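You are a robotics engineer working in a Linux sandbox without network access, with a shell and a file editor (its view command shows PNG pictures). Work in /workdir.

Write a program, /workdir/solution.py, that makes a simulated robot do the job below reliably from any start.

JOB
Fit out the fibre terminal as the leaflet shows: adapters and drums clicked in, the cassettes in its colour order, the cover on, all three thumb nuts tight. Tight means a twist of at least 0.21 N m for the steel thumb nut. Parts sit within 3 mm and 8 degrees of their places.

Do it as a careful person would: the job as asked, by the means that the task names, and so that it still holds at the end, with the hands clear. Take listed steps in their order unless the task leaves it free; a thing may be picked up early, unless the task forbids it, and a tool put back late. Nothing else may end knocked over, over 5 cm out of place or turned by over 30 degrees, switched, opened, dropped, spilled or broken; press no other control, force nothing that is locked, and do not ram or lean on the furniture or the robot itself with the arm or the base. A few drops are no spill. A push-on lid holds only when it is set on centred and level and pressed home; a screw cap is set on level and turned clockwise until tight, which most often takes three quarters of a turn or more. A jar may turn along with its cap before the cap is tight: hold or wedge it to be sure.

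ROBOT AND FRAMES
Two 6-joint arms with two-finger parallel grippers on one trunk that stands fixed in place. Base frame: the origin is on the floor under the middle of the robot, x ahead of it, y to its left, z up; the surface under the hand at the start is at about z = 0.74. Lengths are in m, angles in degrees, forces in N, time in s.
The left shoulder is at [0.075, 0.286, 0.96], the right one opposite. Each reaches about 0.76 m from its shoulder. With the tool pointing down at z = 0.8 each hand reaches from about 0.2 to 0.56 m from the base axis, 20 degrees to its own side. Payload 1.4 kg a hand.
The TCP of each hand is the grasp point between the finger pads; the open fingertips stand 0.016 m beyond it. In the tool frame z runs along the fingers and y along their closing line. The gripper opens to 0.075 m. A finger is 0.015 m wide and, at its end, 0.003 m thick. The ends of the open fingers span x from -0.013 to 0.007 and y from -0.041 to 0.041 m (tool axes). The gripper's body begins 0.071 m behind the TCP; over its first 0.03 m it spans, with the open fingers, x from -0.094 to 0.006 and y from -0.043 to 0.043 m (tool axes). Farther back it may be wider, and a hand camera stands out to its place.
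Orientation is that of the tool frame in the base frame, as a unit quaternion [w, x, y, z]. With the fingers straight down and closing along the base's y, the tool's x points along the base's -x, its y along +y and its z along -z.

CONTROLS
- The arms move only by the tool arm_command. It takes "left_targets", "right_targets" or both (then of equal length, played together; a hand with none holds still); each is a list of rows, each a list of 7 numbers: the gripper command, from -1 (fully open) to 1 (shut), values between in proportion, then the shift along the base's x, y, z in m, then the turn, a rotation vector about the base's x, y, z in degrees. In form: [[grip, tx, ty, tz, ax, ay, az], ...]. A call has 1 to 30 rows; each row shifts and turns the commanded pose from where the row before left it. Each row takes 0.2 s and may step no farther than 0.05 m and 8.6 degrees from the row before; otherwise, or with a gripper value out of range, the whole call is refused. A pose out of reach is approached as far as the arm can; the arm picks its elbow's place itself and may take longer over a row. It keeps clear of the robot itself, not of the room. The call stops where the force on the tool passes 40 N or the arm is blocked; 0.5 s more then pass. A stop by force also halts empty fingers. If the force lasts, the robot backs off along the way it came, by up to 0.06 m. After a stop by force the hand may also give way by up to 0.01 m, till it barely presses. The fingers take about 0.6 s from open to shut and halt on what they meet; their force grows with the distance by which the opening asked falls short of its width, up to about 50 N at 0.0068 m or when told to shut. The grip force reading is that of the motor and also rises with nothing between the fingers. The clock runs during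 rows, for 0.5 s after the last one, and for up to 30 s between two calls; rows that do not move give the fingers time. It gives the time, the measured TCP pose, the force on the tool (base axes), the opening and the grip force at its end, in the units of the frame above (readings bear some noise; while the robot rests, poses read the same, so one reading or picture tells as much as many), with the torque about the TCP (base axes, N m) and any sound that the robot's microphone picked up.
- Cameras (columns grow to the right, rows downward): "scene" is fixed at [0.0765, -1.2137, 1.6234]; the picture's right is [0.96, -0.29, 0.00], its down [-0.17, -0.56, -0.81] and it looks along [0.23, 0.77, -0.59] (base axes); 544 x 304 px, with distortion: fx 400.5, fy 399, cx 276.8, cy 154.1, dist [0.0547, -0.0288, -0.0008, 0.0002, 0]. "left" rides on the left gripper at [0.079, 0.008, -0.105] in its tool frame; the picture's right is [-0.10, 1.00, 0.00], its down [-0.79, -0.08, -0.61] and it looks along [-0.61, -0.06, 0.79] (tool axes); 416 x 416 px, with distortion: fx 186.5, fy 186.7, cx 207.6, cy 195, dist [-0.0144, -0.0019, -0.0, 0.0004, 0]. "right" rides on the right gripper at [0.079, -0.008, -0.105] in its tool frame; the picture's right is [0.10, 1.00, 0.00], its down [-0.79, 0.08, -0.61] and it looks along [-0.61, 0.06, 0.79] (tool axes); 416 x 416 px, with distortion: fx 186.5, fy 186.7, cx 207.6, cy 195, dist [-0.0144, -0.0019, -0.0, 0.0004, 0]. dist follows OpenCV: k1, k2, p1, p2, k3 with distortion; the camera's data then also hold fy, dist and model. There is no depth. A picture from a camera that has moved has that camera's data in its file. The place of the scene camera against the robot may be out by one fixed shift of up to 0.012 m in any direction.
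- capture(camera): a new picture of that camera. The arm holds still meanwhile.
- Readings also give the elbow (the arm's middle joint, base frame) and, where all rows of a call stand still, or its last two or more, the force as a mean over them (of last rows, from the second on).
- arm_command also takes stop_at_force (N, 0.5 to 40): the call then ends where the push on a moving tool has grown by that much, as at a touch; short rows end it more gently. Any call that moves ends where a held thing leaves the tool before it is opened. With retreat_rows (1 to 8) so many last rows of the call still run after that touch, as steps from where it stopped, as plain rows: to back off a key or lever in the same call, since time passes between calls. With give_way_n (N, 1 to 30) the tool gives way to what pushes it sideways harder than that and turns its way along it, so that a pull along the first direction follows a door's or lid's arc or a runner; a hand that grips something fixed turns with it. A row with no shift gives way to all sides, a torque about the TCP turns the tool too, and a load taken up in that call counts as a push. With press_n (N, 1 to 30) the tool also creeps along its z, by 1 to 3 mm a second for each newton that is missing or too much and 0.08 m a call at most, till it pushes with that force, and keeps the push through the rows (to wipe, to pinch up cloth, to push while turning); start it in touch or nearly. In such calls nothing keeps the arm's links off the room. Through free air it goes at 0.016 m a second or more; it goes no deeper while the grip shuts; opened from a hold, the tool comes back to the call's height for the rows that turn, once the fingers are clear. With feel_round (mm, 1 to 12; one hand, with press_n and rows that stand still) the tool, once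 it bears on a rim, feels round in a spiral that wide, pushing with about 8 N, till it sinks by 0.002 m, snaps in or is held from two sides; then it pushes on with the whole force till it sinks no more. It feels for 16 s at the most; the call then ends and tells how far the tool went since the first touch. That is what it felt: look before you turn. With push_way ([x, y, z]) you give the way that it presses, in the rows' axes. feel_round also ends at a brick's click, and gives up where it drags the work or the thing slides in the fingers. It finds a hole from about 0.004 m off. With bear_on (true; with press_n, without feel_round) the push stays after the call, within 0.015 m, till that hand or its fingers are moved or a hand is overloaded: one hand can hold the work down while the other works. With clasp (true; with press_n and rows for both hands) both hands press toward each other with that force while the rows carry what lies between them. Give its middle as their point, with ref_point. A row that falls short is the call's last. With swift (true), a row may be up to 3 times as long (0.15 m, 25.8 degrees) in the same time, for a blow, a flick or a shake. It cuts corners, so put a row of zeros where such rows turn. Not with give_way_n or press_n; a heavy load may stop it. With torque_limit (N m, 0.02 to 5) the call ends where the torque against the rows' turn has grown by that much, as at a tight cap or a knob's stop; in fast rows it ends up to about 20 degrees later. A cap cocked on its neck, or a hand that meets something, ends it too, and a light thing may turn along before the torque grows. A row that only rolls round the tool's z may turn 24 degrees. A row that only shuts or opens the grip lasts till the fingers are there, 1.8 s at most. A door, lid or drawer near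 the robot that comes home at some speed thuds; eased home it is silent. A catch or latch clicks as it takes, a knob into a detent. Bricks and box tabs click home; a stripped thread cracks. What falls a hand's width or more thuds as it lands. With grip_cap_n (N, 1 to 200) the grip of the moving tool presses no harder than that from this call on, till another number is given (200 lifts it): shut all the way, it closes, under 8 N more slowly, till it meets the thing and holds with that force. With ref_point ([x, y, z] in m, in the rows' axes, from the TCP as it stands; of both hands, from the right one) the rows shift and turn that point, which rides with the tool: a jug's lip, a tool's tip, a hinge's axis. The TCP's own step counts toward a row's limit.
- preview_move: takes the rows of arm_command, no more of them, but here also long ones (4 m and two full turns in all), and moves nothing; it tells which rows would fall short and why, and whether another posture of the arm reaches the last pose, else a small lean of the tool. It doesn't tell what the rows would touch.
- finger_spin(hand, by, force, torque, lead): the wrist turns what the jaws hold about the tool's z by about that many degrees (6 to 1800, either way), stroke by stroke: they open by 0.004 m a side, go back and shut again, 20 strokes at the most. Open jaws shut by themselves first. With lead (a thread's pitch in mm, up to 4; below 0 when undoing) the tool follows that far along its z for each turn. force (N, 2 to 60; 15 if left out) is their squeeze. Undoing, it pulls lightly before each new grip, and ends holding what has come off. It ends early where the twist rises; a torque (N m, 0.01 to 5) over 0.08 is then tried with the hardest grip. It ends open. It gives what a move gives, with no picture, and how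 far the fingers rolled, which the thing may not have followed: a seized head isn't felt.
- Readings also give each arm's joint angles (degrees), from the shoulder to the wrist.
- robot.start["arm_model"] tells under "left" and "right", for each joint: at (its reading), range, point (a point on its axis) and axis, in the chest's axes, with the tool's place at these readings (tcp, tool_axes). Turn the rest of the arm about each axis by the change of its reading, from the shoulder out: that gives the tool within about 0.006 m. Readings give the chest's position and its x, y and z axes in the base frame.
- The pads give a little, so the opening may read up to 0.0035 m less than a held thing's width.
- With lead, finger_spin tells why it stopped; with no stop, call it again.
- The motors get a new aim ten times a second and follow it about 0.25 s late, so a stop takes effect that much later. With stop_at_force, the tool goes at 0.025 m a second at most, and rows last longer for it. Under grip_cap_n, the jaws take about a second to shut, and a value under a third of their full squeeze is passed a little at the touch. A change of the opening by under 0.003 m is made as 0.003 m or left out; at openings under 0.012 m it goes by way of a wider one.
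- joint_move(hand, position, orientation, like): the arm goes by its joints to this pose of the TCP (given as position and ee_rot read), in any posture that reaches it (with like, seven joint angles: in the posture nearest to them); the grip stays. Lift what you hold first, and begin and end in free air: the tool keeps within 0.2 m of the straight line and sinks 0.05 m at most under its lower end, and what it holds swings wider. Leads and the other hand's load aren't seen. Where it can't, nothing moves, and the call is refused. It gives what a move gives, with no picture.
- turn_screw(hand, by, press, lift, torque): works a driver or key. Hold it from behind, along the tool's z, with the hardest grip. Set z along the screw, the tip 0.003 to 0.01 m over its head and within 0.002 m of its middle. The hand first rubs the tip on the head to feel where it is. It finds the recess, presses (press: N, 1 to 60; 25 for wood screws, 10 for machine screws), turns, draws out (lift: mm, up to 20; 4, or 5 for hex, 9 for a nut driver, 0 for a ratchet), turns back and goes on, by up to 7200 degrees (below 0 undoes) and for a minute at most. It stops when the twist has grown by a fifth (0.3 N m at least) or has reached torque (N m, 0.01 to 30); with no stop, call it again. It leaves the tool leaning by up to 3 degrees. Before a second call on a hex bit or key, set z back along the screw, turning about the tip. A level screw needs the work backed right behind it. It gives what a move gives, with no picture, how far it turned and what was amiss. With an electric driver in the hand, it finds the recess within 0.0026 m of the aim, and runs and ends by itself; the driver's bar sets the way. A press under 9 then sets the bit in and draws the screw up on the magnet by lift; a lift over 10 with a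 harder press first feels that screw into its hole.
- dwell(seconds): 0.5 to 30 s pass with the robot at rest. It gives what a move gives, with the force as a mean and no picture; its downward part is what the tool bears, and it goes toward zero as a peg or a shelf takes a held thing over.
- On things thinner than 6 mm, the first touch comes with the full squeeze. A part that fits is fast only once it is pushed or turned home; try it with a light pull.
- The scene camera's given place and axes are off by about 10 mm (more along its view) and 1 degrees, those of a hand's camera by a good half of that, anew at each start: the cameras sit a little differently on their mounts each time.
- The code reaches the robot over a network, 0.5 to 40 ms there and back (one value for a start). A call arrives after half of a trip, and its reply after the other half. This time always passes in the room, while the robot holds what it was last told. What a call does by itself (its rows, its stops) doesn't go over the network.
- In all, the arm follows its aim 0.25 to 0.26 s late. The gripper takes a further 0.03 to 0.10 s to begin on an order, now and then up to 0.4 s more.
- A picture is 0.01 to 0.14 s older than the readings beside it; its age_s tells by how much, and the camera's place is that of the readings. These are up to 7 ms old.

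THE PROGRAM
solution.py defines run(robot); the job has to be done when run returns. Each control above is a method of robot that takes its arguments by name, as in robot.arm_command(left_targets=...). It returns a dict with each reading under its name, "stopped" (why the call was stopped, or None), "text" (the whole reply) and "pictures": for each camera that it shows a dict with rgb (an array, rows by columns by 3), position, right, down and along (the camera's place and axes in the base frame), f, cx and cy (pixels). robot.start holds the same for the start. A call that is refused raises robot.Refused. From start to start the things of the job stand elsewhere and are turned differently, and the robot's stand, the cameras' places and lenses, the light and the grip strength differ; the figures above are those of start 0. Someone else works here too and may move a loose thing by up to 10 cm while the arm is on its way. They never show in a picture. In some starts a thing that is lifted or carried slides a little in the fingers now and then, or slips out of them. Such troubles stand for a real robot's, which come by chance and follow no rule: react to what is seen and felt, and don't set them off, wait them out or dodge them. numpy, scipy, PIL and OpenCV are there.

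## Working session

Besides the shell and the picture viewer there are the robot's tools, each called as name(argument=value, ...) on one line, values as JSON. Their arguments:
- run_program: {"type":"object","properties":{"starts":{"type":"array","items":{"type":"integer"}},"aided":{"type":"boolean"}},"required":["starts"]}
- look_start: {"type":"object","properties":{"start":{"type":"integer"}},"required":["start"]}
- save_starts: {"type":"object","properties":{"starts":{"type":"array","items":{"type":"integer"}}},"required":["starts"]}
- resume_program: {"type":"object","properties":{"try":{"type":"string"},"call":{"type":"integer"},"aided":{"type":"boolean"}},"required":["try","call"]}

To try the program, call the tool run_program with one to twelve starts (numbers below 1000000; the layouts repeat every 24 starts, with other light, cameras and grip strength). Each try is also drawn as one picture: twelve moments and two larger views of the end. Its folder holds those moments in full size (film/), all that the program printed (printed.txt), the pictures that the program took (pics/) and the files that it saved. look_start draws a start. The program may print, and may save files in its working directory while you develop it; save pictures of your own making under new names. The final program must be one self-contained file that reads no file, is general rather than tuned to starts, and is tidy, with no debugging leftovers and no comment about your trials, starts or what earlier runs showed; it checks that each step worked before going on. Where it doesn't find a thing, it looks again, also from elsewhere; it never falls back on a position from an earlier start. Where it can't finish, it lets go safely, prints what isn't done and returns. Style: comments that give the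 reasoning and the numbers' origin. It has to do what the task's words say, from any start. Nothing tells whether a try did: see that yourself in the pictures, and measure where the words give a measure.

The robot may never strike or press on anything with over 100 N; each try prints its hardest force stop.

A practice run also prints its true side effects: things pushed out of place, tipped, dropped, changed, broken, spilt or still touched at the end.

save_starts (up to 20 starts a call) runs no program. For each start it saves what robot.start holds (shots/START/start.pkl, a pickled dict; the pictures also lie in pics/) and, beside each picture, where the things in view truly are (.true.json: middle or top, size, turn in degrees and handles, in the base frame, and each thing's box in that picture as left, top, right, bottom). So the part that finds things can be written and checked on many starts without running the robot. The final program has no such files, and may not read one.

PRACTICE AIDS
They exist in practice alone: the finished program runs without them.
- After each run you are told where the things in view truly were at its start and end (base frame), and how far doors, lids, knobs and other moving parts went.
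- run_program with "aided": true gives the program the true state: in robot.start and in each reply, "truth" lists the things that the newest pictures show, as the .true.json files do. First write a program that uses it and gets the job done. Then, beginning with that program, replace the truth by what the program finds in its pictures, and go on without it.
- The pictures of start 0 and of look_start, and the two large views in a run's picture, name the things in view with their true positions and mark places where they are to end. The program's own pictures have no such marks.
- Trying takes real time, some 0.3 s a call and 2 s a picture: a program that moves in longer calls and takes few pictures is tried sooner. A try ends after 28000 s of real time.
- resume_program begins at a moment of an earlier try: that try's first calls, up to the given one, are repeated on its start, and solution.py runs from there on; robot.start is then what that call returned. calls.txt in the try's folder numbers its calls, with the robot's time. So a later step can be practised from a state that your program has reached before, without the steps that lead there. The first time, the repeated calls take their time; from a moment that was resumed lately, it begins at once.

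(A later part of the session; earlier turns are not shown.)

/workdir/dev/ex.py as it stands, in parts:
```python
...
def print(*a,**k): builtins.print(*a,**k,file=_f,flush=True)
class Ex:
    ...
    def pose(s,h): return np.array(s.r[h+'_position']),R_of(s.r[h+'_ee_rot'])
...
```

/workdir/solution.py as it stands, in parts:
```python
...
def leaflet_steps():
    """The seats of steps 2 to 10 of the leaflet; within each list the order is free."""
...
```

View /workdir/v/a.png

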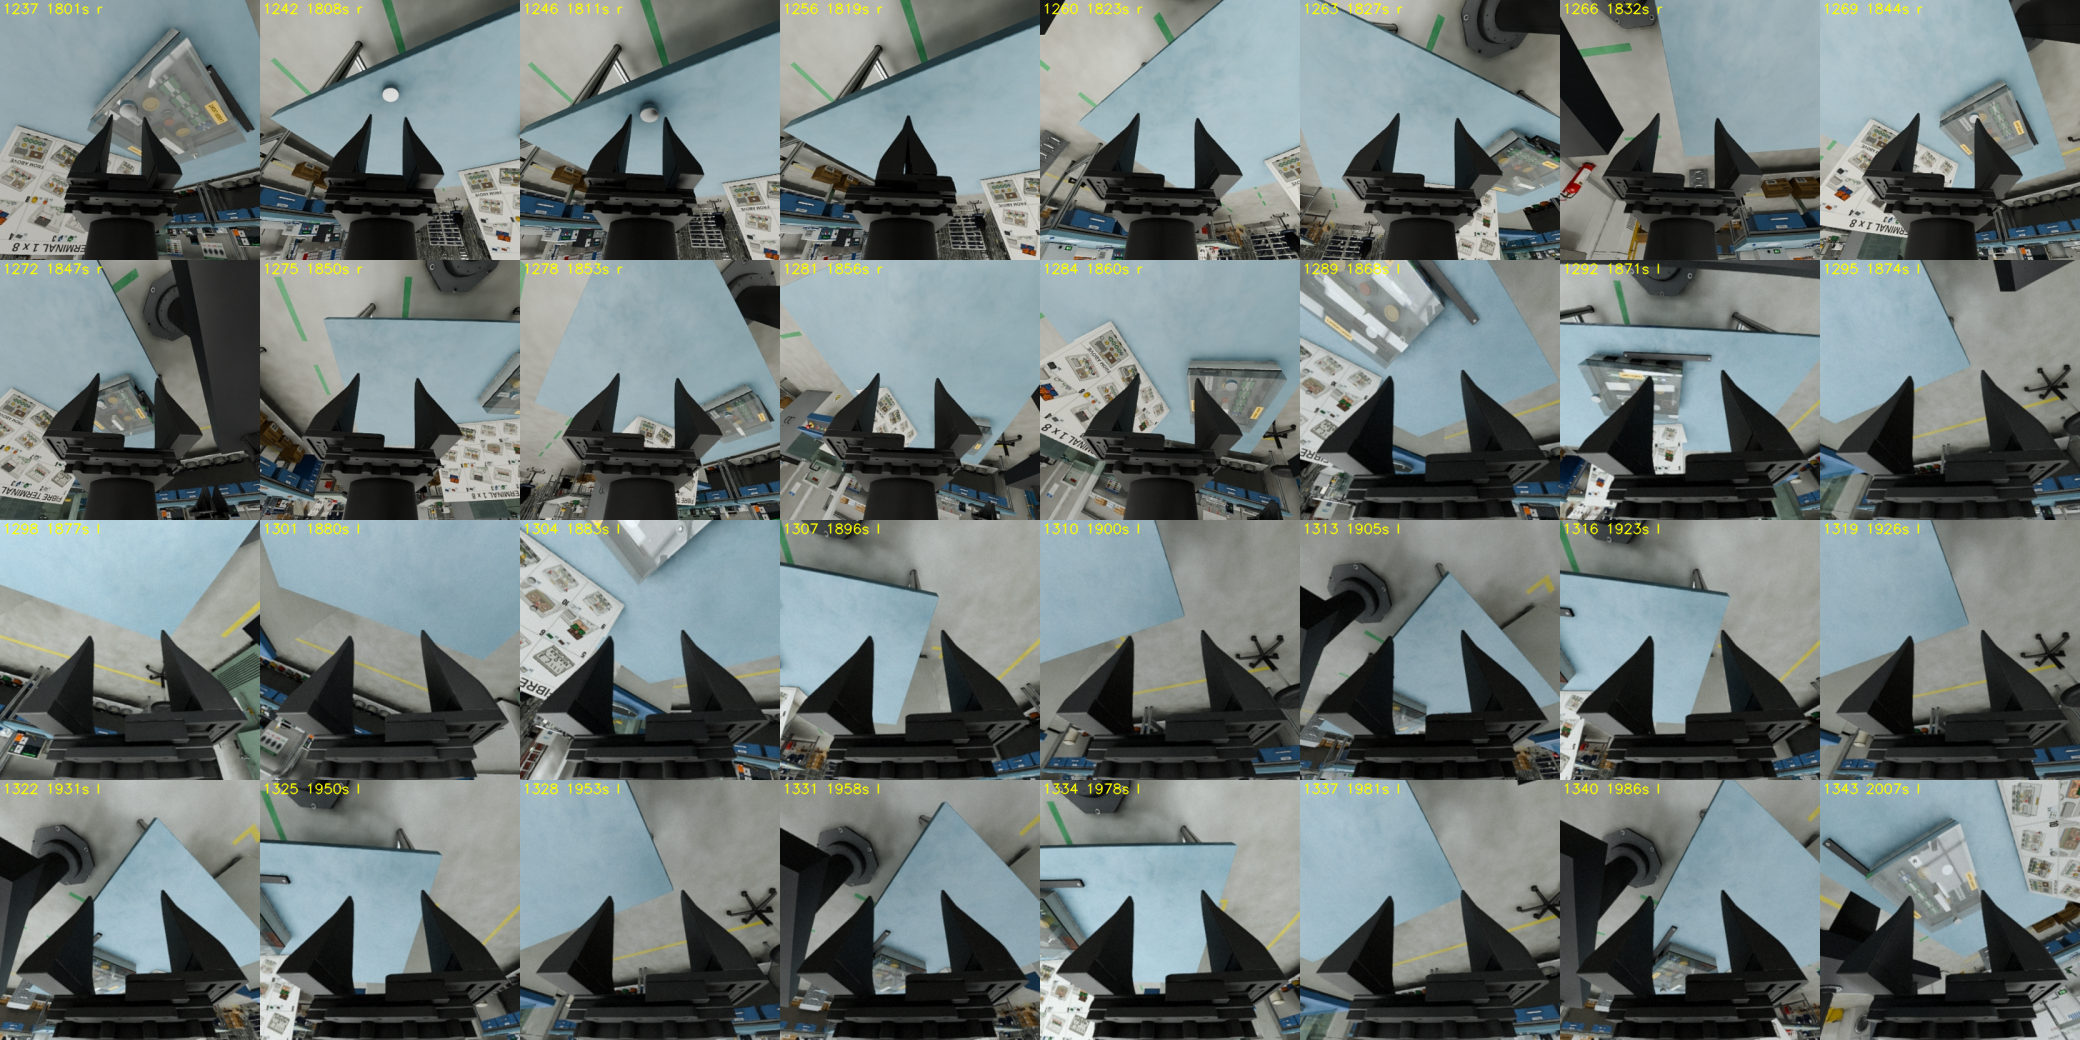

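run_program(starts=[424,425,426,427,428,429,430,431,432])

```text
start 424: the program ran to its end; ended at 2290 s after 1484 calls; force stops 0; side effects: none; picture: runs/037_start424/film.png
truly, at the start (base frame, m): terminal housing middle [0.501, -0.063, 0.777], turned -91.0 degrees; splitter cartridge middle [0.422, 0.18, 0.746], turned 72.0 degrees; blue splice cassette middle [0.465, 0.365, 0.744], turned 83.0 degrees; orange splice cassette middle [0.693, 0.29, 0.744], turned 97.0 degrees; green splice cassette middle [0.604, 0.145, 0.744], turned -116.0 degrees; brown splice cassette middle [0.583, 0.274, 0.744], turned 135.0 degrees; desiccant capsule middle [0.345, -0.171, 0.755], turned -20.0 degrees; cable grommet middle [0.381, -0.514, 0.751], turned 68.0 degrees; cable grommet middle [0.353, -0.096, 0.751], turned -67.0 degrees; cable grommet middle [0.322, -0.418, 0.751], turned 115.0 degrees; clear cover middle [0.534, -0.398, 0.768], turned -93.0 degrees; single adapter middle [0.345, 0.083, 0.753], turned -90.0 degrees; twin adapter middle [0.349, 0.18, 0.753], turned -96.0 degrees; twin adapter middle [0.345, 0.128, 0.753], turned -90.0 degrees; twin adapter middle [0.345, 0.042, 0.753], turned -90.0 degrees; twin adapter middle [0.342, -0.016, 0.753], turned -93.0 degrees
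truly, at the end (base frame, m): terminal housing middle [0.488, -0.109, 0.777], turned -91.0 degrees; splitter cartridge middle [0.534, -0.172, 0.756], turned 89.0 degrees; blue splice cassette middle [0.536, -0.055, 0.748], turned 89.0 degrees; orange splice cassette middle [0.536, -0.055, 0.757], turned 89.0 degrees; green splice cassette middle [0.536, -0.054, 0.766], turned -91.0 degrees; brown splice cassette middle [0.535, -0.054, 0.775], turned -91.0 degrees; desiccant capsule middle [0.48, -0.109, 0.759], turned -43.0 degrees; cable grommet middle [0.383, -0.177, 0.763], turned -91.0 degrees; cable grommet middle [0.386, -0.036, 0.763], turned -91.0 degrees; cable grommet middle [0.385, -0.106, 0.763], turned -91.0 degrees; clear cover middle [0.488, -0.108, 0.802], turned 89.0 degrees; single adapter middle [0.434, -0.032, 0.763], turned -91.0 degrees; twin adapter middle [0.431, -0.177, 0.763], turned -91.0 degrees; twin adapter middle [0.432, -0.139, 0.763], turned -91.0 degrees; twin adapter middle [0.434, -0.063, 0.763], turned -91.0 degrees; twin adapter middle [0.433, -0.101, 0.763], turned -91.0 degrees
Setback: the splitter is not where it was
The terminal is fitted out.

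start 425: the program ran to its end; ended at 2552 s after 1608 calls; force stops 0; side effects: none; picture: runs/037_start425/film.png
truly, at the start (base frame, m): terminal housing middle [0.581, -0.116, 0.777], turned -4.0 degrees; splitter cartridge middle [0.493, 0.144, 0.746], turned -118.0 degrees; blue splice cassette middle [0.409, 0.273, 0.744], turned -79.0 degrees; orange splice cassette middle [0.679, 0.094, 0.744], turned 84.0 degrees; green splice cassette middle [0.597, 0.088, 0.744], turned -92.0 degrees; brown splice cassette middle [0.605, 0.285, 0.744], turned -14.0 degrees; desiccant capsule middle [0.37, -0.469, 0.755], turned 64.0 degrees; cable grommet middle [0.372, -0.18, 0.751], turned -10.0 degrees; cable grommet middle [0.426, -0.566, 0.751], turned -71.0 degrees; cable grommet middle [0.346, -0.281, 0.751], turned -46.0 degrees; clear cover middle [0.595, -0.441, 0.768], turned -96.0 degrees; single adapter middle [0.395, 0.033, 0.753], turned -90.0 degrees; twin adapter middle [0.401, 0.158, 0.753], turned -104.0 degrees; twin adapter middle [0.395, 0.078, 0.753], turned -90.0 degrees; twin adapter middle [0.395, -0.008, 0.753], turned -90.0 degrees; twin adapter middle [0.466, 0.062, 0.745], turned -94.0 degrees
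truly, at the end (base frame, m): terminal housing middle [0.515, -0.149, 0.777], turned -93.0 degrees; splitter cartridge middle [0.558, -0.214, 0.756], turned 87.0 degrees; blue splice cassette middle [0.564, -0.097, 0.748], turned -93.0 degrees; orange splice cassette middle [0.564, -0.097, 0.757], turned 87.0 degrees; green splice cassette middle [0.564, -0.097, 0.766], turned -93.0 degrees; brown splice cassette middle [0.565, -0.097, 0.775], turned -92.0 degrees; desiccant capsule middle [0.507, -0.149, 0.759], turned 107.0 degrees; cable grommet middle [0.408, -0.214, 0.763], turned -93.0 degrees; cable grommet middle [0.416, -0.074, 0.763], turned -93.0 degrees; cable grommet middle [0.411, -0.144, 0.763], turned -93.0 degrees; clear cover middle [0.515, -0.149, 0.802], turned 87.0 degrees; single adapter middle [0.464, -0.071, 0.763], turned 87.0 degrees; twin adapter middle [0.456, -0.216, 0.763], turned 87.0 degrees; twin adapter middle [0.462, -0.102, 0.763], turned 87.0 degrees; twin adapter middle [0.46, -0.14, 0.763], turned 87.0 degrees; twin adapter middle [0.458, -0.178, 0.763], turned 87.0 degrees
Setback: the right arm: stopped in row 3 (right hand): the held thing left the tool; the commanded pose is now the measured one
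Setback: the splitter has left the fingers
Setback: the splitter was not gripped properly
Setback: the drum is not where it was
Setback: the drum is not where it was
Setback: the grommet is not where it was
The terminal is fitted out.

start 426: the program ran to its end; ended at 2024 s after 1296 calls; force stops 0; side effects: none; picture: runs/037_start426/film.png
truly, at the start (base frame, m): terminal housing middle [0.455, -0.113, 0.777], turned -92.0 degrees; splitter cartridge middle [0.475, 0.079, 0.746], turned 89.0 degrees; blue splice cassette middle [0.481, 0.344, 0.744], turned -146.0 degrees; orange splice cassette middle [0.564, 0.12, 0.744], turned -86.0 degrees; green splice cassette middle [0.337, 0.289, 0.744], turned 41.0 degrees; brown splice cassette middle [0.666, 0.355, 0.744], turned 107.0 degrees; desiccant capsule middle [0.289, -0.601, 0.755], turned 73.0 degrees; cable grommet middle [0.317, -0.528, 0.751], turned 67.0 degrees; cable grommet middle [0.436, -0.272, 0.751], turned 176.0 degrees; cable grommet middle [0.308, -0.459, 0.751], turned 52.0 degrees; clear cover middle [0.493, -0.489, 0.768], turned -2.0 degrees; single adapter middle [0.298, 0.065, 0.753], turned -91.0 degrees; twin adapter middle [0.286, 0.17, 0.75], turned -83.0 degrees; twin adapter middle [0.385, 0.073, 0.745], turned -83.0 degrees; twin adapter middle [0.295, -0.008, 0.753], turned -90.0 degrees; twin adapter middle [0.299, -0.072, 0.753], turned -90.0 degrees
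truly, at the end (base frame, m): terminal housing middle [0.436, -0.118, 0.777], turned -88.0 degrees; splitter cartridge middle [0.485, -0.178, 0.756], turned 92.0 degrees; blue splice cassette middle [0.481, -0.061, 0.748], turned 92.0 degrees; orange splice cassette middle [0.481, -0.061, 0.757], turned -88.0 degrees; green splice cassette middle [0.481, -0.061, 0.766], turned 92.0 degrees; brown splice cassette middle [0.48, -0.061, 0.775], turned 92.0 degrees; desiccant capsule middle [0.427, -0.118, 0.759], turned 151.0 degrees; cable grommet middle [0.33, -0.052, 0.763], turned -88.0 degrees; cable grommet middle [0.335, -0.192, 0.763], turned 92.0 degrees; cable grommet middle [0.332, -0.122, 0.763], turned 92.0 degrees; clear cover middle [0.436, -0.117, 0.802], turned 92.0 degrees; single adapter middle [0.378, -0.044, 0.763], turned -88.0 degrees; twin adapter middle [0.383, -0.19, 0.763], turned -87.0 degrees; twin adapter middle [0.382, -0.152, 0.763], turned -88.0 degrees; twin adapter middle [0.379, -0.076, 0.763], turned -88.0 degrees; twin adapter middle [0.38, -0.114, 0.763], turned -87.0 degrees
Setback: the green adapter cannot be taken as planned
Setback: the grommet is not where it was
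The terminal is fitted out.

start 427: the program ran to its end; ended at 2115 s after 1331 calls; force stops 0; side effects: none; picture: runs/037_start427/film.png
truly, at the start (base frame, m): terminal housing middle [0.525, 0.045, 0.777], turned -89.0 degrees; splitter cartridge middle [0.423, 0.239, 0.746], turned 114.0 degrees; blue splice cassette middle [0.521, 0.457, 0.744], turned 72.0 degrees; orange splice cassette middle [0.615, 0.249, 0.744], turned -98.0 degrees; green splice cassette middle [0.52, 0.274, 0.744], turned -87.0 degrees; brown splice cassette middle [0.765, 0.438, 0.744], turned -168.0 degrees; desiccant capsule middle [0.379, -0.391, 0.755], turned -14.0 degrees; cable grommet middle [0.315, -0.319, 0.751], turned -93.0 degrees; cable grommet middle [0.332, -0.365, 0.751], turned 162.0 degrees; cable grommet middle [0.51, -0.46, 0.751], turned 34.0 degrees; clear cover middle [0.555, -0.26, 0.768], turned -92.0 degrees; single adapter middle [0.345, 0.183, 0.753], turned -90.0 degrees; twin adapter middle [0.335, 0.33, 0.745], turned -76.0 degrees; twin adapter middle [0.345, 0.235, 0.753], turned -92.0 degrees; twin adapter middle [0.345, 0.142, 0.753], turned -90.0 degrees; twin adapter middle [0.343, 0.079, 0.753], turned -93.0 degrees
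truly, at the end (base frame, m): terminal housing middle [0.465, 0.051, 0.777], turned -88.0 degrees; splitter cartridge middle [0.514, -0.009, 0.756], turned 92.0 degrees; blue splice cassette middle [0.51, 0.107, 0.748], turned -88.0 degrees; orange splice cassette middle [0.509, 0.108, 0.757], turned 92.0 degrees; green splice cassette middle [0.509, 0.107, 0.766], turned -88.0 degrees; brown splice cassette middle [0.509, 0.107, 0.775], turned 93.0 degrees; desiccant capsule middle [0.457, 0.051, 0.759], turned 32.0 degrees; cable grommet middle [0.358, 0.117, 0.763], turned -88.0 degrees; cable grommet middle [0.362, 0.047, 0.763], turned -88.0 degrees; cable grommet middle [0.365, -0.023, 0.763], turned 92.0 degrees; clear cover middle [0.465, 0.052, 0.802], turned -87.0 degrees; single adapter middle [0.406, 0.125, 0.763], turned -88.0 degrees; twin adapter middle [0.413, -0.021, 0.763], turned -88.0 degrees; twin adapter middle [0.411, 0.017, 0.763], turned -87.0 degrees; twin adapter middle [0.409, 0.055, 0.763], turned -88.0 degrees; twin adapter middle [0.408, 0.093, 0.763], turned -88.0 degrees
The terminal is fitted out.

start 428: the program ran to its end; ended at 2380 s after 1472 calls; force stops 0; side effects: none; picture: runs/037_start428/film.png
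truly, at the start (base frame, m): terminal housing middle [0.493, -0.041, 0.777], turned -100.0 degrees; splitter cartridge middle [0.388, 0.214, 0.746], turned -95.0 degrees; blue splice cassette middle [0.28, 0.341, 0.744], turned 97.0 degrees; orange splice cassette middle [0.43, 0.469, 0.744], turned 36.0 degrees; green splice cassette middle [0.501, 0.177, 0.744], turned 35.0 degrees; brown splice cassette middle [0.731, 0.32, 0.744], turned 86.0 degrees; desiccant capsule middle [0.286, -0.127, 0.755], turned 94.0 degrees; cable grommet middle [0.258, -0.314, 0.751], turned 58.0 degrees; cable grommet middle [0.314, -0.029, 0.751], turned 136.0 degrees; cable grommet middle [0.39, -0.222, 0.751], turned 120.0 degrees; clear cover middle [0.554, -0.394, 0.768], turned 94.0 degrees; single adapter middle [0.297, 0.139, 0.753], turned -93.0 degrees; twin adapter middle [0.29, 0.246, 0.753], turned -91.0 degrees; twin adapter middle [0.3, 0.192, 0.753], turned -89.0 degrees; twin adapter middle [0.295, 0.092, 0.753], turned -90.0 degrees; twin adapter middle [0.295, 0.026, 0.753], turned -92.0 degrees
truly, at the end (base frame, m): terminal housing middle [0.441, 0.014, 0.777], turned -80.0 degrees; splitter cartridge middle [0.498, -0.039, 0.756], turned -80.0 degrees; blue splice cassette middle [0.478, 0.077, 0.748], turned 100.0 degrees; orange splice cassette middle [0.478, 0.077, 0.757], turned -81.0 degrees; green splice cassette middle [0.478, 0.077, 0.766], turned 99.0 degrees; brown splice cassette middle [0.477, 0.076, 0.775], turned 100.0 degrees; desiccant capsule middle [0.433, 0.013, 0.759], turned 177.0 degrees; cable grommet middle [0.351, -0.072, 0.763], turned 100.0 degrees; cable grommet middle [0.339, -0.004, 0.763], turned 100.0 degrees; cable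 grommet middle [0.327, 0.065, 0.763], turned -80.0 degrees; clear cover middle [0.44, 0.015, 0.802], turned -80.0 degrees; single adapter middle [0.373, 0.08, 0.763], turned -80.0 degrees; twin adapter middle [0.399, -0.064, 0.763], turned -80.0 degrees; twin adapter middle [0.392, -0.026, 0.763], turned -80.0 degrees; twin adapter middle [0.385, 0.011, 0.763], turned -80.0 degrees; twin adapter middle [0.379, 0.049, 0.763], turned -80.0 degrees
The terminal is fitted out.

start 429: the program ran to its end; ended at 2191 s after 1444 calls; force stops 0; side effects: none; picture: runs/037_start429/film.png
truly, at the start (base frame, m): terminal housing middle [0.505, -0.065, 0.777], turned -90.0 degrees; splitter cartridge middle [0.414, 0.126, 0.746], turned -94.0 degrees; blue splice cassette middle [0.483, 0.354, 0.744], turned 109.0 degrees; orange splice cassette middle [0.665, 0.158, 0.744], turned -94.0 degrees; green splice cassette middle [0.532, 0.151, 0.744], turned 125.0 degrees; brown splice cassette middle [0.703, 0.308, 0.744], turned -127.0 degrees; desiccant capsule middle [0.452, -0.247, 0.755], turned 17.0 degrees; cable grommet middle [0.36, -0.249, 0.751], turned -112.0 degrees; cable grommet middle [0.368, -0.529, 0.751], turned -143.0 degrees; cable grommet middle [0.414, -0.516, 0.751], turned -64.0 degrees; clear cover middle [0.645, -0.424, 0.768], turned -178.0 degrees; single adapter middle [0.345, 0.083, 0.753], turned -90.0 degrees; twin adapter middle [0.345, 0.179, 0.753], turned -90.0 degrees; twin adapter middle [0.345, 0.128, 0.753], turned -90.0 degrees; twin adapter middle [0.345, 0.042, 0.753], turned -90.0 degrees; twin adapter middle [0.345, -0.009, 0.753], turned -90.0 degrees
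truly, at the end (base frame, m): terminal housing middle [0.474, 0.021, 0.777], turned -90.0 degrees; splitter cartridge middle [0.522, -0.041, 0.756], turned -90.0 degrees; blue splice cassette middle [0.521, 0.076, 0.748], turned 90.0 degrees; orange splice cassette middle [0.521, 0.076, 0.757], turned -90.0 degrees; green splice cassette middle [0.521, 0.076, 0.766], turned -90.0 degrees; brown splice cassette middle [0.52, 0.076, 0.775], turned 90.0 degrees; desiccant capsule middle [0.466, 0.022, 0.759], turned 45.0 degrees; cable grommet middle [0.371, -0.049, 0.763], turned -90.0 degrees; cable grommet middle [0.371, 0.091, 0.763], turned -90.0 degrees; cable grommet middle [0.371, 0.021, 0.763], turned 90.0 degrees; clear cover middle [0.474, 0.022, 0.802], turned -90.0 degrees; single adapter middle [0.419, 0.097, 0.763], turned -90.0 degrees; twin adapter middle [0.42, -0.048, 0.763], turned -90.0 degrees; twin adapter middle [0.419, -0.01, 0.763], turned -90.0 degrees; twin adapter middle [0.419, 0.066, 0.763], turned -90.0 degrees; twin adapter middle [0.419, 0.028, 0.763], turned -90.0 degrees
The terminal is fitted out.

start 430: the program ran to its end; ended at 2378 s after 1471 calls; force stops 0; side effects: none; picture: runs/037_start430/film.png
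truly, at the start (base frame, m): terminal housing middle [0.455, -0.115, 0.777], turned -90.0 degrees; splitter cartridge middle [0.426, 0.301, 0.746], turned -2.0 degrees; blue splice cassette middle [0.451, 0.109, 0.744], turned -91.0 degrees; orange splice cassette middle [0.57, 0.121, 0.744], turned -95.0 degrees; green splice cassette middle [0.373, 0.139, 0.744], turned 94.0 degrees; brown splice cassette middle [0.589, 0.263, 0.744], turned -88.0 degrees; desiccant capsule middle [0.364, -0.419, 0.755], turned -41.0 degrees; cable grommet middle [0.308, -0.416, 0.751], turned 70.0 degrees; cable grommet middle [0.302, -0.189, 0.751], turned 49.0 degrees; cable grommet middle [0.266, -0.37, 0.751], turned -13.0 degrees; clear cover middle [0.512, -0.454, 0.768], turned 93.0 degrees; single adapter middle [0.295, 0.033, 0.753], turned -90.0 degrees; twin adapter middle [0.294, 0.164, 0.751], turned -84.0 degrees; twin adapter middle [0.3, 0.105, 0.753], turned -94.0 degrees; twin adapter middle [0.295, -0.008, 0.753], turned -90.0 degrees; twin adapter middle [0.295, -0.059, 0.753], turned -90.0 degrees
truly, at the end (base frame, m): terminal housing middle [0.447, -0.131, 0.777], turned -97.0 degrees; splitter cartridge middle [0.486, -0.197, 0.756], turned 83.0 degrees; blue splice cassette middle [0.5, -0.082, 0.748], turned 83.0 degrees; orange splice cassette middle [0.5, -0.082, 0.757], turned 83.0 degrees; green splice cassette middle [0.5, -0.082, 0.766], turned 83.0 degrees; brown splice cassette middle [0.5, -0.082, 0.775], turned -97.0 degrees; desiccant capsule middle [0.439, -0.13, 0.759], turned -22.0 degrees; cable grommet middle [0.344, -0.118, 0.763], turned -97.0 degrees; cable grommet middle [0.353, -0.049, 0.763], turned 83.0 degrees; cable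 grommet middle [0.336, -0.188, 0.763], turned 83.0 degrees; clear cover middle [0.446, -0.13, 0.802], turned -97.0 degrees; single adapter middle [0.402, -0.048, 0.763], turned -97.0 degrees; twin adapter middle [0.384, -0.193, 0.763], turned -96.0 degrees; twin adapter middle [0.398, -0.08, 0.763], turned -97.0 degrees; twin adapter middle [0.393, -0.117, 0.763], turned -96.0 degrees; twin adapter middle [0.389, -0.155, 0.763], turned -96.0 degrees
Setback: the brown cassette is not where it was
Setback: the drum is not where it was
Setback: the drum is not where it was
Setback: the drum is not where it was
The terminal is fitted out.

start 431: the program ran to its end; ended at 2883 s after 1837 calls; force stops 1, the hardest at 40 N; side effects: none; picture: runs/037_start431/film.png
truly, at the start (base frame, m): terminal housing middle [0.593, 0.093, 0.777], turned -89.0 degrees; splitter cartridge middle [0.538, 0.303, 0.746], turned 105.0 degrees; blue splice cassette middle [0.598, 0.434, 0.744], turned -73.0 degrees; orange splice cassette middle [0.79, 0.291, 0.744], turned -73.0 degrees; green splice cassette middle [0.643, 0.305, 0.744], turned -108.0 degrees; brown splice cassette middle [0.624, 0.604, 0.744], turned -62.0 degrees; desiccant capsule middle [0.463, -0.392, 0.755], turned -110.0 degrees; cable grommet middle [0.733, 0.127, 0.751], turned -119.0 degrees; cable grommet middle [0.478, -0.167, 0.751], turned 44.0 degrees; cable grommet middle [0.487, -0.251, 0.751], turned -64.0 degrees; clear cover middle [0.646, -0.188, 0.768], turned -89.0 degrees; single adapter middle [0.445, 0.233, 0.753], turned -90.0 degrees; twin adapter middle [0.448, 0.343, 0.753], turned -102.0 degrees; twin adapter middle [0.447, 0.288, 0.753], turned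 -88.0 degrees; twin adapter middle [0.445, 0.192, 0.753], turned -90.0 degrees; twin adapter middle [0.447, 0.104, 0.751], turned -92.0 degrees
truly, at the end (base frame, m): terminal housing middle [0.527, -0.034, 0.777], turned 88.0 degrees; splitter cartridge middle [0.482, 0.029, 0.756], turned -92.0 degrees; blue splice cassette middle [0.479, -0.087, 0.748], turned -92.0 degrees; orange splice cassette middle [0.478, -0.087, 0.757], turned 87.0 degrees; green splice cassette middle [0.478, -0.087, 0.766], turned -92.0 degrees; brown splice cassette middle [0.478, -0.087, 0.775], turned -91.0 degrees; desiccant capsule middle [0.535, -0.034, 0.759], turned 84.0 degrees; cable grommet middle [0.633, 0.032, 0.763], turned -92.0 degrees; cable grommet middle [0.63, -0.038, 0.763], turned 88.0 degrees; cable grommet middle [0.627, -0.108, 0.763], turned 88.0 degrees; clear cover middle [0.527, -0.035, 0.802], turned 88.0 degrees; twin adapter middle [0.582, -0.043, 0.763], turned 88.0 degrees; twin adapter middle [0.583, -0.005, 0.763], turned 88.0 degrees; twin adapter middle [0.585, 0.033, 0.763], turned 88.0 degrees; twin adapter middle [0.58, -0.081, 0.763], turned 88.0 degrees; slack drum middle [0.533, -0.097, 0.755], turned -63.0 degrees
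Setback: the cover is not where it was
The terminal is fitted out.

start 432: the program ran to its end; ended at 2282 s after 1478 calls; force stops 0; side effects: none; picture: runs/037_start432/film.png
truly, at the start (base frame, m): terminal housing middle [0.488, -0.126, 0.777], turned -92.0 degrees; splitter cartridge middle [0.274, 0.298, 0.746], turned -131.0 degrees; blue splice cassette middle [0.378, 0.112, 0.744], turned -78.0 degrees; orange splice cassette middle [0.603, 0.083, 0.744], turned -146.0 degrees; green splice cassette middle [0.406, 0.239, 0.744], turned -73.0 degrees; brown splice cassette middle [0.537, 0.223, 0.744], turned -63.0 degrees; desiccant capsule middle [0.259, -0.522, 0.755], turned -138.0 degrees; cable grommet middle [0.296, -0.338, 0.751], turned 178.0 degrees; cable grommet middle [0.354, -0.348, 0.751], turned 82.0 degrees; cable grommet middle [0.271, -0.285, 0.751], turned -99.0 degrees; clear cover middle [0.511, -0.419, 0.768], turned -94.0 degrees; single adapter middle [0.295, 0.033, 0.753], turned -90.0 degrees; twin adapter middle [0.294, 0.134, 0.753], turned -102.0 degrees; twin adapter middle [0.295, 0.078, 0.753], turned -90.0 degrees; twin adapter middle [0.295, -0.008, 0.753], turned -90.0 degrees; twin adapter middle [0.327, -0.141, 0.745], turned -104.0 degrees
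truly, at the end (base frame, m): terminal housing middle [0.482, -0.133, 0.777], turned -94.0 degrees; splitter cartridge middle [0.525, -0.198, 0.756], turned -94.0 degrees; blue splice cassette middle [0.534, -0.082, 0.748], turned -94.0 degrees; orange splice cassette middle [0.534, -0.082, 0.757], turned -94.0 degrees; green splice cassette middle [0.533, -0.082, 0.766], turned 85.0 degrees; brown splice cassette middle [0.534, -0.082, 0.775], turned 86.0 degrees; desiccant capsule middle [0.475, -0.133, 0.759], turned -65.0 degrees; cable grommet middle [0.38, -0.126, 0.763], turned -94.0 degrees; cable grommet middle [0.375, -0.195, 0.763], turned -94.0 degrees; clear cover middle [0.483, -0.132, 0.802], turned 86.0 degrees; single adapter middle [0.433, -0.053, 0.763], turned -94.0 degrees; twin adapter middle [0.423, -0.198, 0.763], turned -94.0 degrees; twin adapter middle [0.431, -0.085, 0.763], turned -94.0 degrees; twin adapter middle [0.428, -0.123, 0.763], turned -94.0 degrees; twin adapter middle [0.425, -0.161, 0.763], turned -94.0 degrees; slack drum middle [0.479, -0.071, 0.755], turned 161.0 degrees
Setback: the blue cassette is not where it was
Setback: the drum is not where it was
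The terminal is fitted out.
```

```bash
cd /workdir; cmp solution.py versions/v3.py && cmp solution.py runs/037_start432/solution.py && cmp solution.py runs/036_start420/solution.py && echo "same program"
cat > /tmp/chk.py <<'E'
import numpy as np
# true end poses as run_program gave them (mm, degrees); H housing, S splitter, K cassettes blue..brown, C capsule, G grommets, V cover, A adapters, D drums
R={420:dict(H=(526,28,-93),S=[(569,-37,756,-93)],K=[(576,80,748,86),(576,80,757,-94),(576,80,766,86),(576,80,775,86)],C=[(518,28,759,None)],G=[(423,34,763,-93),(419,-36,763,-93),(427,104,763,87)],V=[(527,27,802,87)],A1=[(476,107,763,87)],A=[(474,76,763,87),(472,38,763,87),(469,0,763,87),(467,-38,763,87)]),
421:dict(H=(507,477,-66),S=[(575,440,756,114)],K=[(527,546,748,114),(528,546,757,114),(528,546,766,114),(528,546,775,-66)],C=[(500,474,759,None)],G=[(384,499,763,114),(441,371,763,114)],V=[(506,478,802,114)],A1=[(426,524,763,-66)],A=[(485,391,763,-66),(454,461,763,114),(439,495,763,114),(470,426,763,-66)],D=[(475,530,755,None)]),
423:dict(H=(487,-102,-78),S=[(546,-153,756,-78)],K=[(521,-38,748,-77),(521,-38,757,-78),(522,-38,766,-78),(521,-38,775,102)],C=[(479,-104,759,None)],G=[(386,-124,763,102),(371,-56,763,102),(401,-193,763,-78)],V=[(488,-102,802,-78)],A1=[(417,-39,763,-77)],A=[(424,-70,763,-78),(448,-182,763,-78),(432,-107,763,-78),(440,-144,763,-77)]),
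424:dict(H=(488,-109,-91),S=[(534,-172,756,89)],K=[(536,-55,748,89),(536,-55,757,89),(536,-54,766,-91),(535,-54,775,-91)],C=[(480,-109,759,None)],G=[(383,-177,763,-91),(386,-36,763,-91),(385,-106,763,-91)],V=[(488,-108,802,89)],A1=[(434,-32,763,-91)],A=[(431,-177,763,-91),(432,-139,763,-91),(434,-63,763,-91),(433,-101,763,-91)]),
425:dict(H=(515,-149,-93),S=[(558,-214,756,87)],K=[(564,-97,748,-93),(564,-97,757,87),(564,-97,766,-93),(565,-97,775,-92)],C=[(507,-149,759,None)],G=[(408,-214,763,-93),(416,-74,763,-93),(411,-144,763,-93)],V=[(515,-149,802,87)],A1=[(464,-71,763,87)],A=[(456,-216,763,87),(462,-102,763,87),(460,-140,763,87),(458,-178,763,87)]),
426:dict(H=(436,-118,-88),S=[(485,-178,756,92)],K=[(481,-61,748,92),(481,-61,757,-88),(481,-61,766,92),(480,-61,775,92)],C=[(427,-118,759,None)],G=[(330,-52,763,-88),(335,-192,763,92),(332,-122,763,92)],V=[(436,-117,802,92)],A1=[(378,-44,763,-88)],A=[(383,-190,763,-87),(382,-152,763,-88),(379,-76,763,-88),(380,-114,763,-87)]),
427:dict(H=(465,51,-88),S=[(514,-9,756,92)],K=[(510,107,748,-88),(509,108,757,92),(509,107,766,-88),(509,107,775,93)],C=[(457,51,759,None)],G=[(358,117,763,-88),(362,47,763,-88),(365,-23,763,92)],V=[(465,52,802,-87)],A1=[(406,125,763,-88)],A=[(413,-21,763,-88),(411,17,763,-87),(409,55,763,-88),(408,93,763,-88)]),
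428:dict(H=(441,14,-80),S=[(498,-39,756,-80)],K=[(478,77,748,100),(478,77,757,-81),(478,77,766,99),(477,76,775,100)],C=[(433,13,759,None)],G=[(351,-72,763,100),(339,-4,763,100),(327,65,763,-80)],V=[(440,15,802,-80)],A1=[(373,80,763,-80)],A=[(399,-64,763,-80),(392,-26,763,-80),(385,11,763,-80),(379,49,763,-80)]),
429:dict(H=(474,21,-90),S=[(522,-41,756,-90)],K=[(521,76,748,90),(521,76,757,-90),(521,76,766,-90),(520,76,775,90)],C=[(466,22,759,None)],G=[(371,-49,763,-90),(371,91,763,-90),(371,21,763,90)],V=[(474,22,802,-90)],A1=[(419,97,763,-90)],A=[(420,-48,763,-90),(419,-10,763,-90),(419,66,763,-90),(419,28,763,-90)]),
430:dict(H=(447,-131,-97),S=[(486,-197,756,83)],K=[(500,-82,748,83),(500,-82,757,83),(500,-82,766,83),(500,-82,775,-97)],C=[(439,-130,759,None)],G=[(344,-118,763,-97),(353,-49,763,83),(336,-188,763,83)],V=[(446,-130,802,-97)],A1=[(402,-48,763,-97)],A=[(384,-193,763,-96),(398,-80,763,-97),(393,-117,763,-96),(389,-155,763,-96)]),
431:dict(H=(527,-34,88),S=[(482,29,756,-92)],K=[(479,-87,748,-92),(478,-87,757,87),(478,-87,766,-92),(478,-87,775,-91)],C=[(535,-34,759,None)],G=[(633,32,763,-92),(630,-38,763,88),(627,-108,763,88)],V=[(527,-35,802,88)],A=[(582,-43,763,88),(583,-5,763,88),(585,33,763,88),(580,-81,763,88)],D=[(533,-97,755,None)]),
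432:dict(H=(482,-133,-94),S=[(525,-198,756,-94)],K=[(534,-82,748,-94),(534,-82,757,-94),(533,-82,766,85),(534,-82,775,86)],C=[(475,-133,759,None)],G=[(380,-126,763,-94),(375,-195,763,-94)],V=[(483,-132,802,86)],A1=[(433,-53,763,-94)],A=[(423,-198,763,-94),(431,-85,763,-94),(428,-123,763,-94),(425,-161,763,-94)],D=[(479,-71,755,None)])}
import solution as s
seats=sum(s.leaflet_steps(),[]); K=dict(S=[s.SPLITTER],K=list(s.CASSETTES),C=[s.CAPSULE],G=[s.GROMMET],V=[s.COVER],A1=[s.SINGLE],A=[s.TWIN],D=[s.DRUM])
for st,d in R.items():
    x0,y0,w=d['H']; c,n=np.cos(np.radians(w)),np.sin(np.radians(w)); worst=(0,''); wt=0; zs={}
    for k,L in d.items():
        for x,y,z,t in (L if k!='H' else []):
            p=np.array([c*(x-x0)+n*(y-y0),-n*(x-x0)+c*(y-y0)])
            e=min(np.linalg.norm(p-q.pose[:2,3]) for q in seats if q.kind in K[k]); worst=max(worst,(round(float(e),1),k))
            if t is not None: wt=max(wt,abs((t-w+90)%180-90))
    print(st,'worst sideways miss',worst,'worst turn',wt)
E
PYTHONPATH=/workdir python /tmp/chk.py
python - <<'E'
import cv2,glob,numpy as np
ims=[]
for d in sorted(glob.glob('/workdir/runs/03[67]_start4*')):
    if d.endswith('422'): continue
    f=sorted(glob.glob(d+'/film/*.png'))[-1]; im=cv2.imread(f); h,w=im.shape[:2]
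    im=cv2.resize(im[int(h*.12):int(h*.88),int(w*.14):int(w*.74)],(490,347),interpolation=cv2.INTER_CUBIC); cv2.putText(im,d[-3:],(3,16),0,.6,(0,255,255),2); ims.append(im)
cv2.imwrite('/workdir/v/a.png',np.vstack([np.hstack(ims[i:i+4]) for i in range(0,12,4)]))
E
```

```text
same programTraceback (most recent call last):
  File "/tmp/chk.py", line 15, in <module>
    import solution as s
  File "/workdir/solution.py", line 17, in <module>
    import cv2
ModuleNotFoundError: No module named 'cv2'
```

View /workdir/v/a.png

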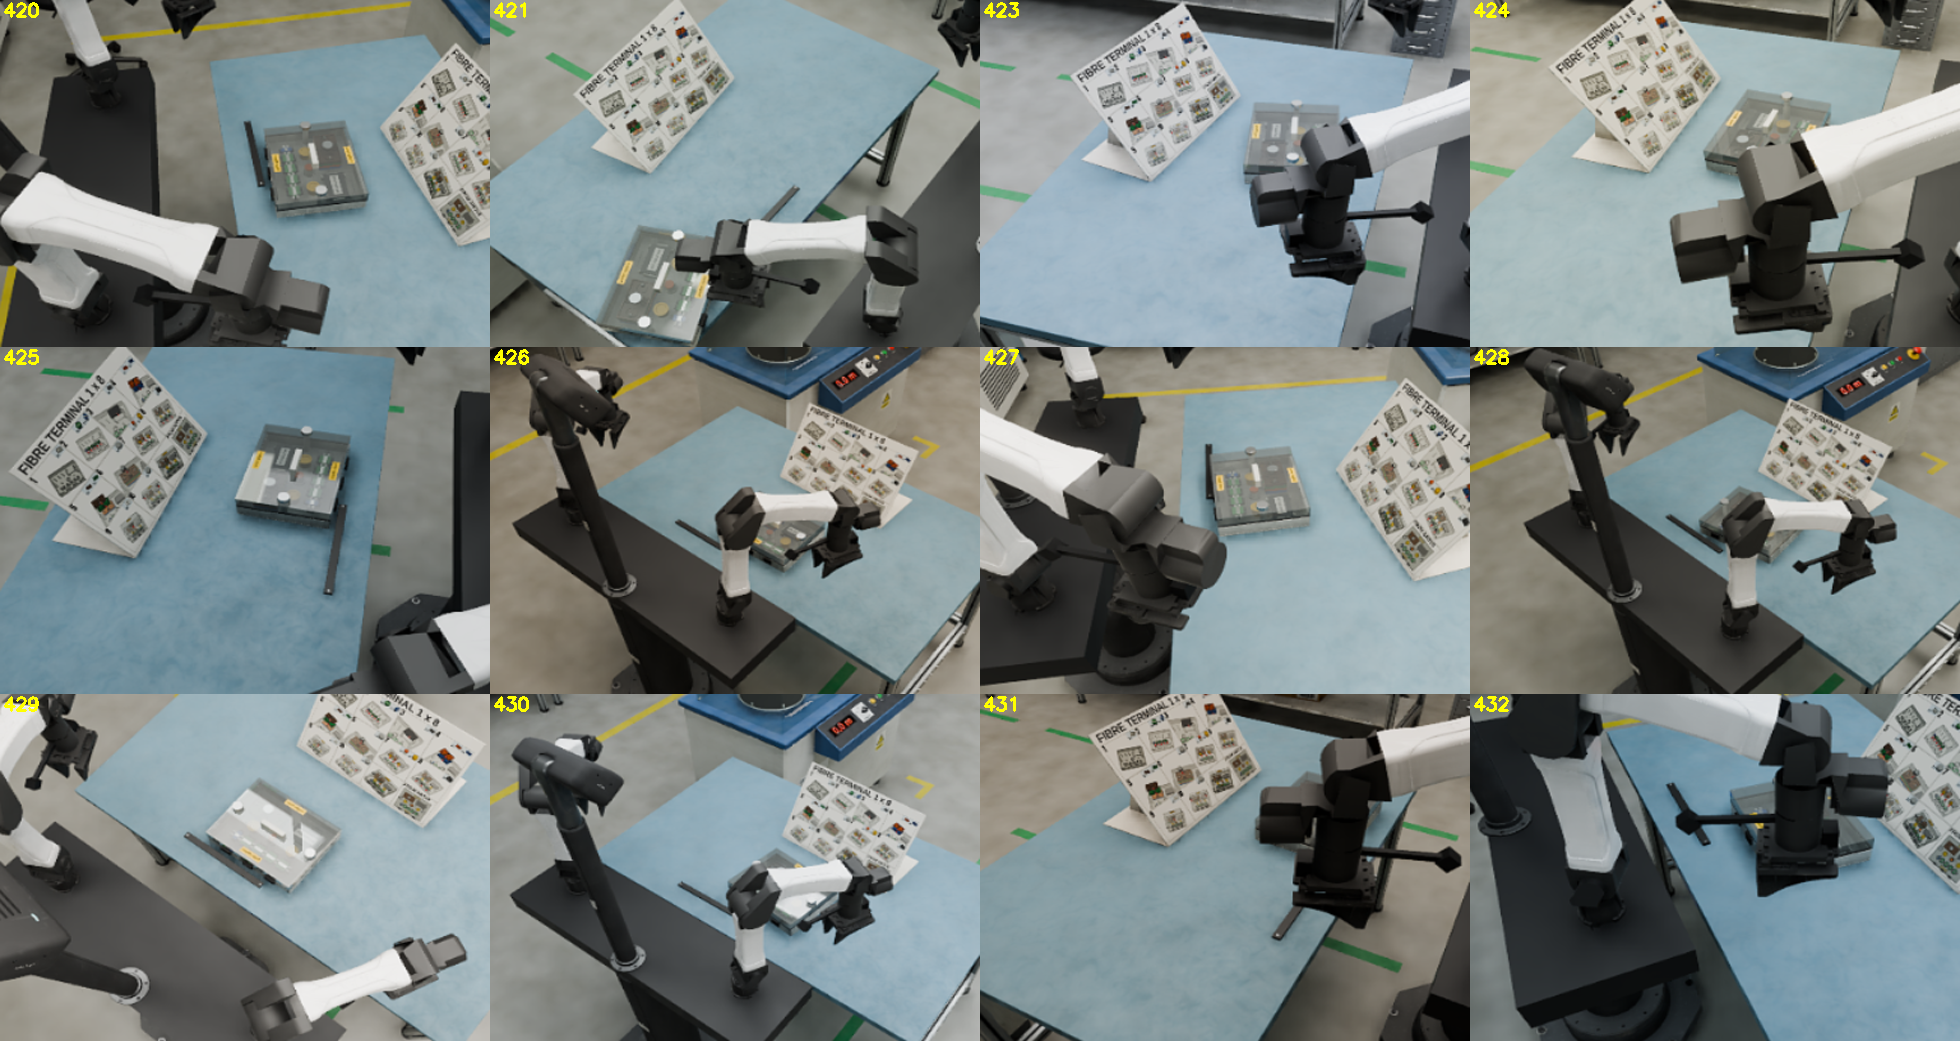

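```bash
cd /workdir; PYTHONPATH=/workdir:$PYTHONPATH python /tmp/chk.py
python - <<'E'
import cv2,glob,os,numpy as np
ims=[]
for d in sorted(glob.glob('/workdir/runs/03[67]_start4*')):
    if d.endswith('422'): continue
    P=sorted(glob.glob(d+'/pics/*t.png'),key=lambda f:int(os.path.basename(f).split('_')[0]))
    for k in (-7,-1):
        im=cv2.resize(cv2.imread(P[k])[:290,43:373],(330,290)); cv2.putText(im,f'{d[-3:]} {k}',(3,16),0,.6,(0,255,255),2); ims.append(im)
cv2.imwrite('/workdir/v/a.png',np.vstack([np.hstack(ims[i:i+6]) for i in range(0,24,6)]))
E
grep -c "dbg\|DEV\|open(\|pickle" solution.py; grep -n "^import\|^from" solution.py
```

```text
420 worst sideways miss (1.4, 'V') worst turn 1
421 worst sideways miss (1.4, 'V') worst turn 0
423 worst sideways miss (1.2, 'G') worst turn 1
424 worst sideways miss (1.3, 'K') worst turn 0
425 worst sideways miss (0.9, 'S') worst turn 1
426 worst sideways miss (1.1, 'K') worst turn 1
427 worst sideways miss (1.4, 'G') worst turn 1
428 worst sideways miss (1.4, 'V') worst turn 1
429 worst sideways miss (1.1, 'A') worst turn 0
430 worst sideways miss (1.4, 'V') worst turn 1
431 worst sideways miss (1.0, 'V') worst turn 1
432 worst sideways miss (1.4, 'V') worst turn 1
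0
12:import contextlib
13:import functools
14:import itertools
15:from collections import defaultdict, namedtuple
17:import cv2
18:import numpy as np
19:from scipy.optimize import least_squares
20:from scipy.sparse import csgraph, csr_matrix
21:from scipy.spatial.transform import Rotation
```

View /workdir/v/a.png

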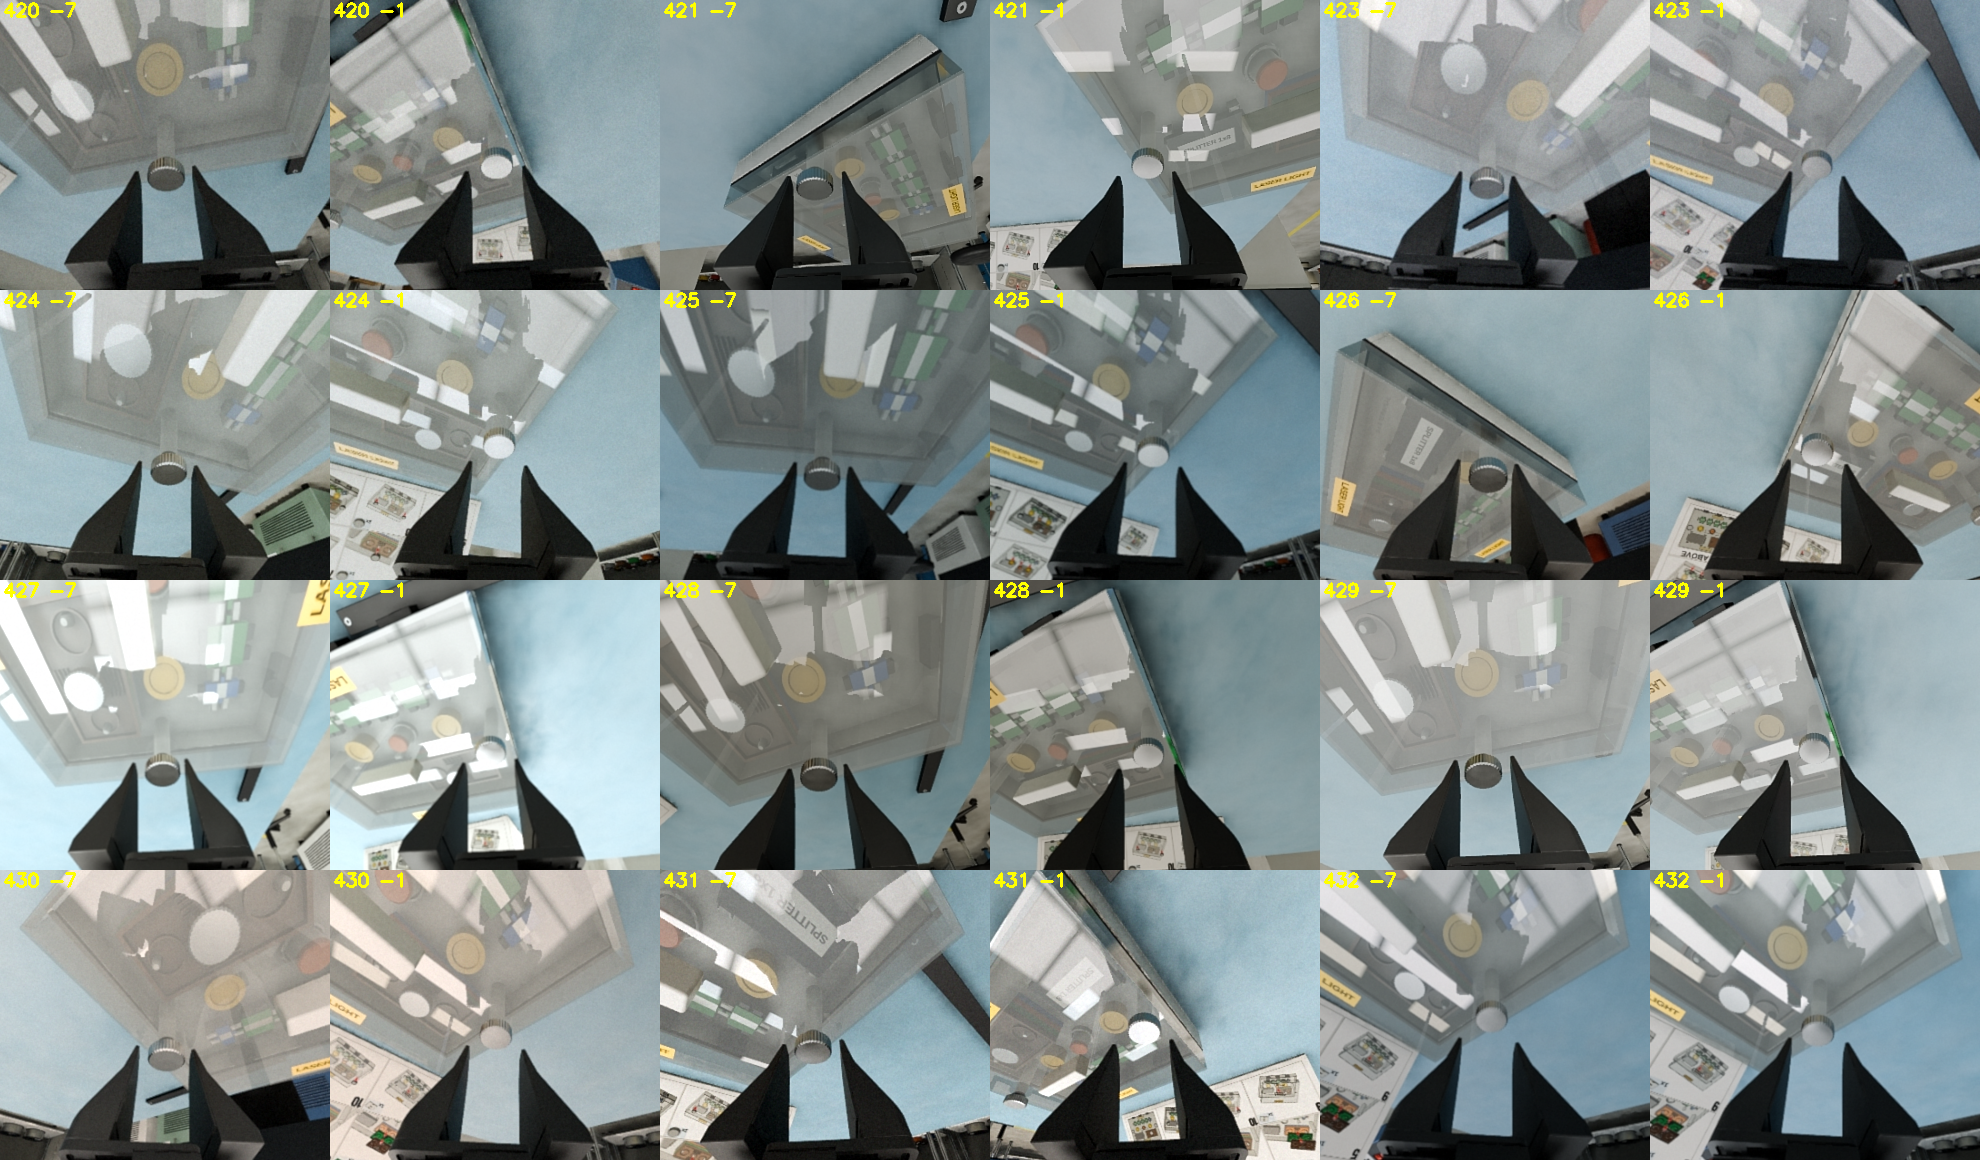

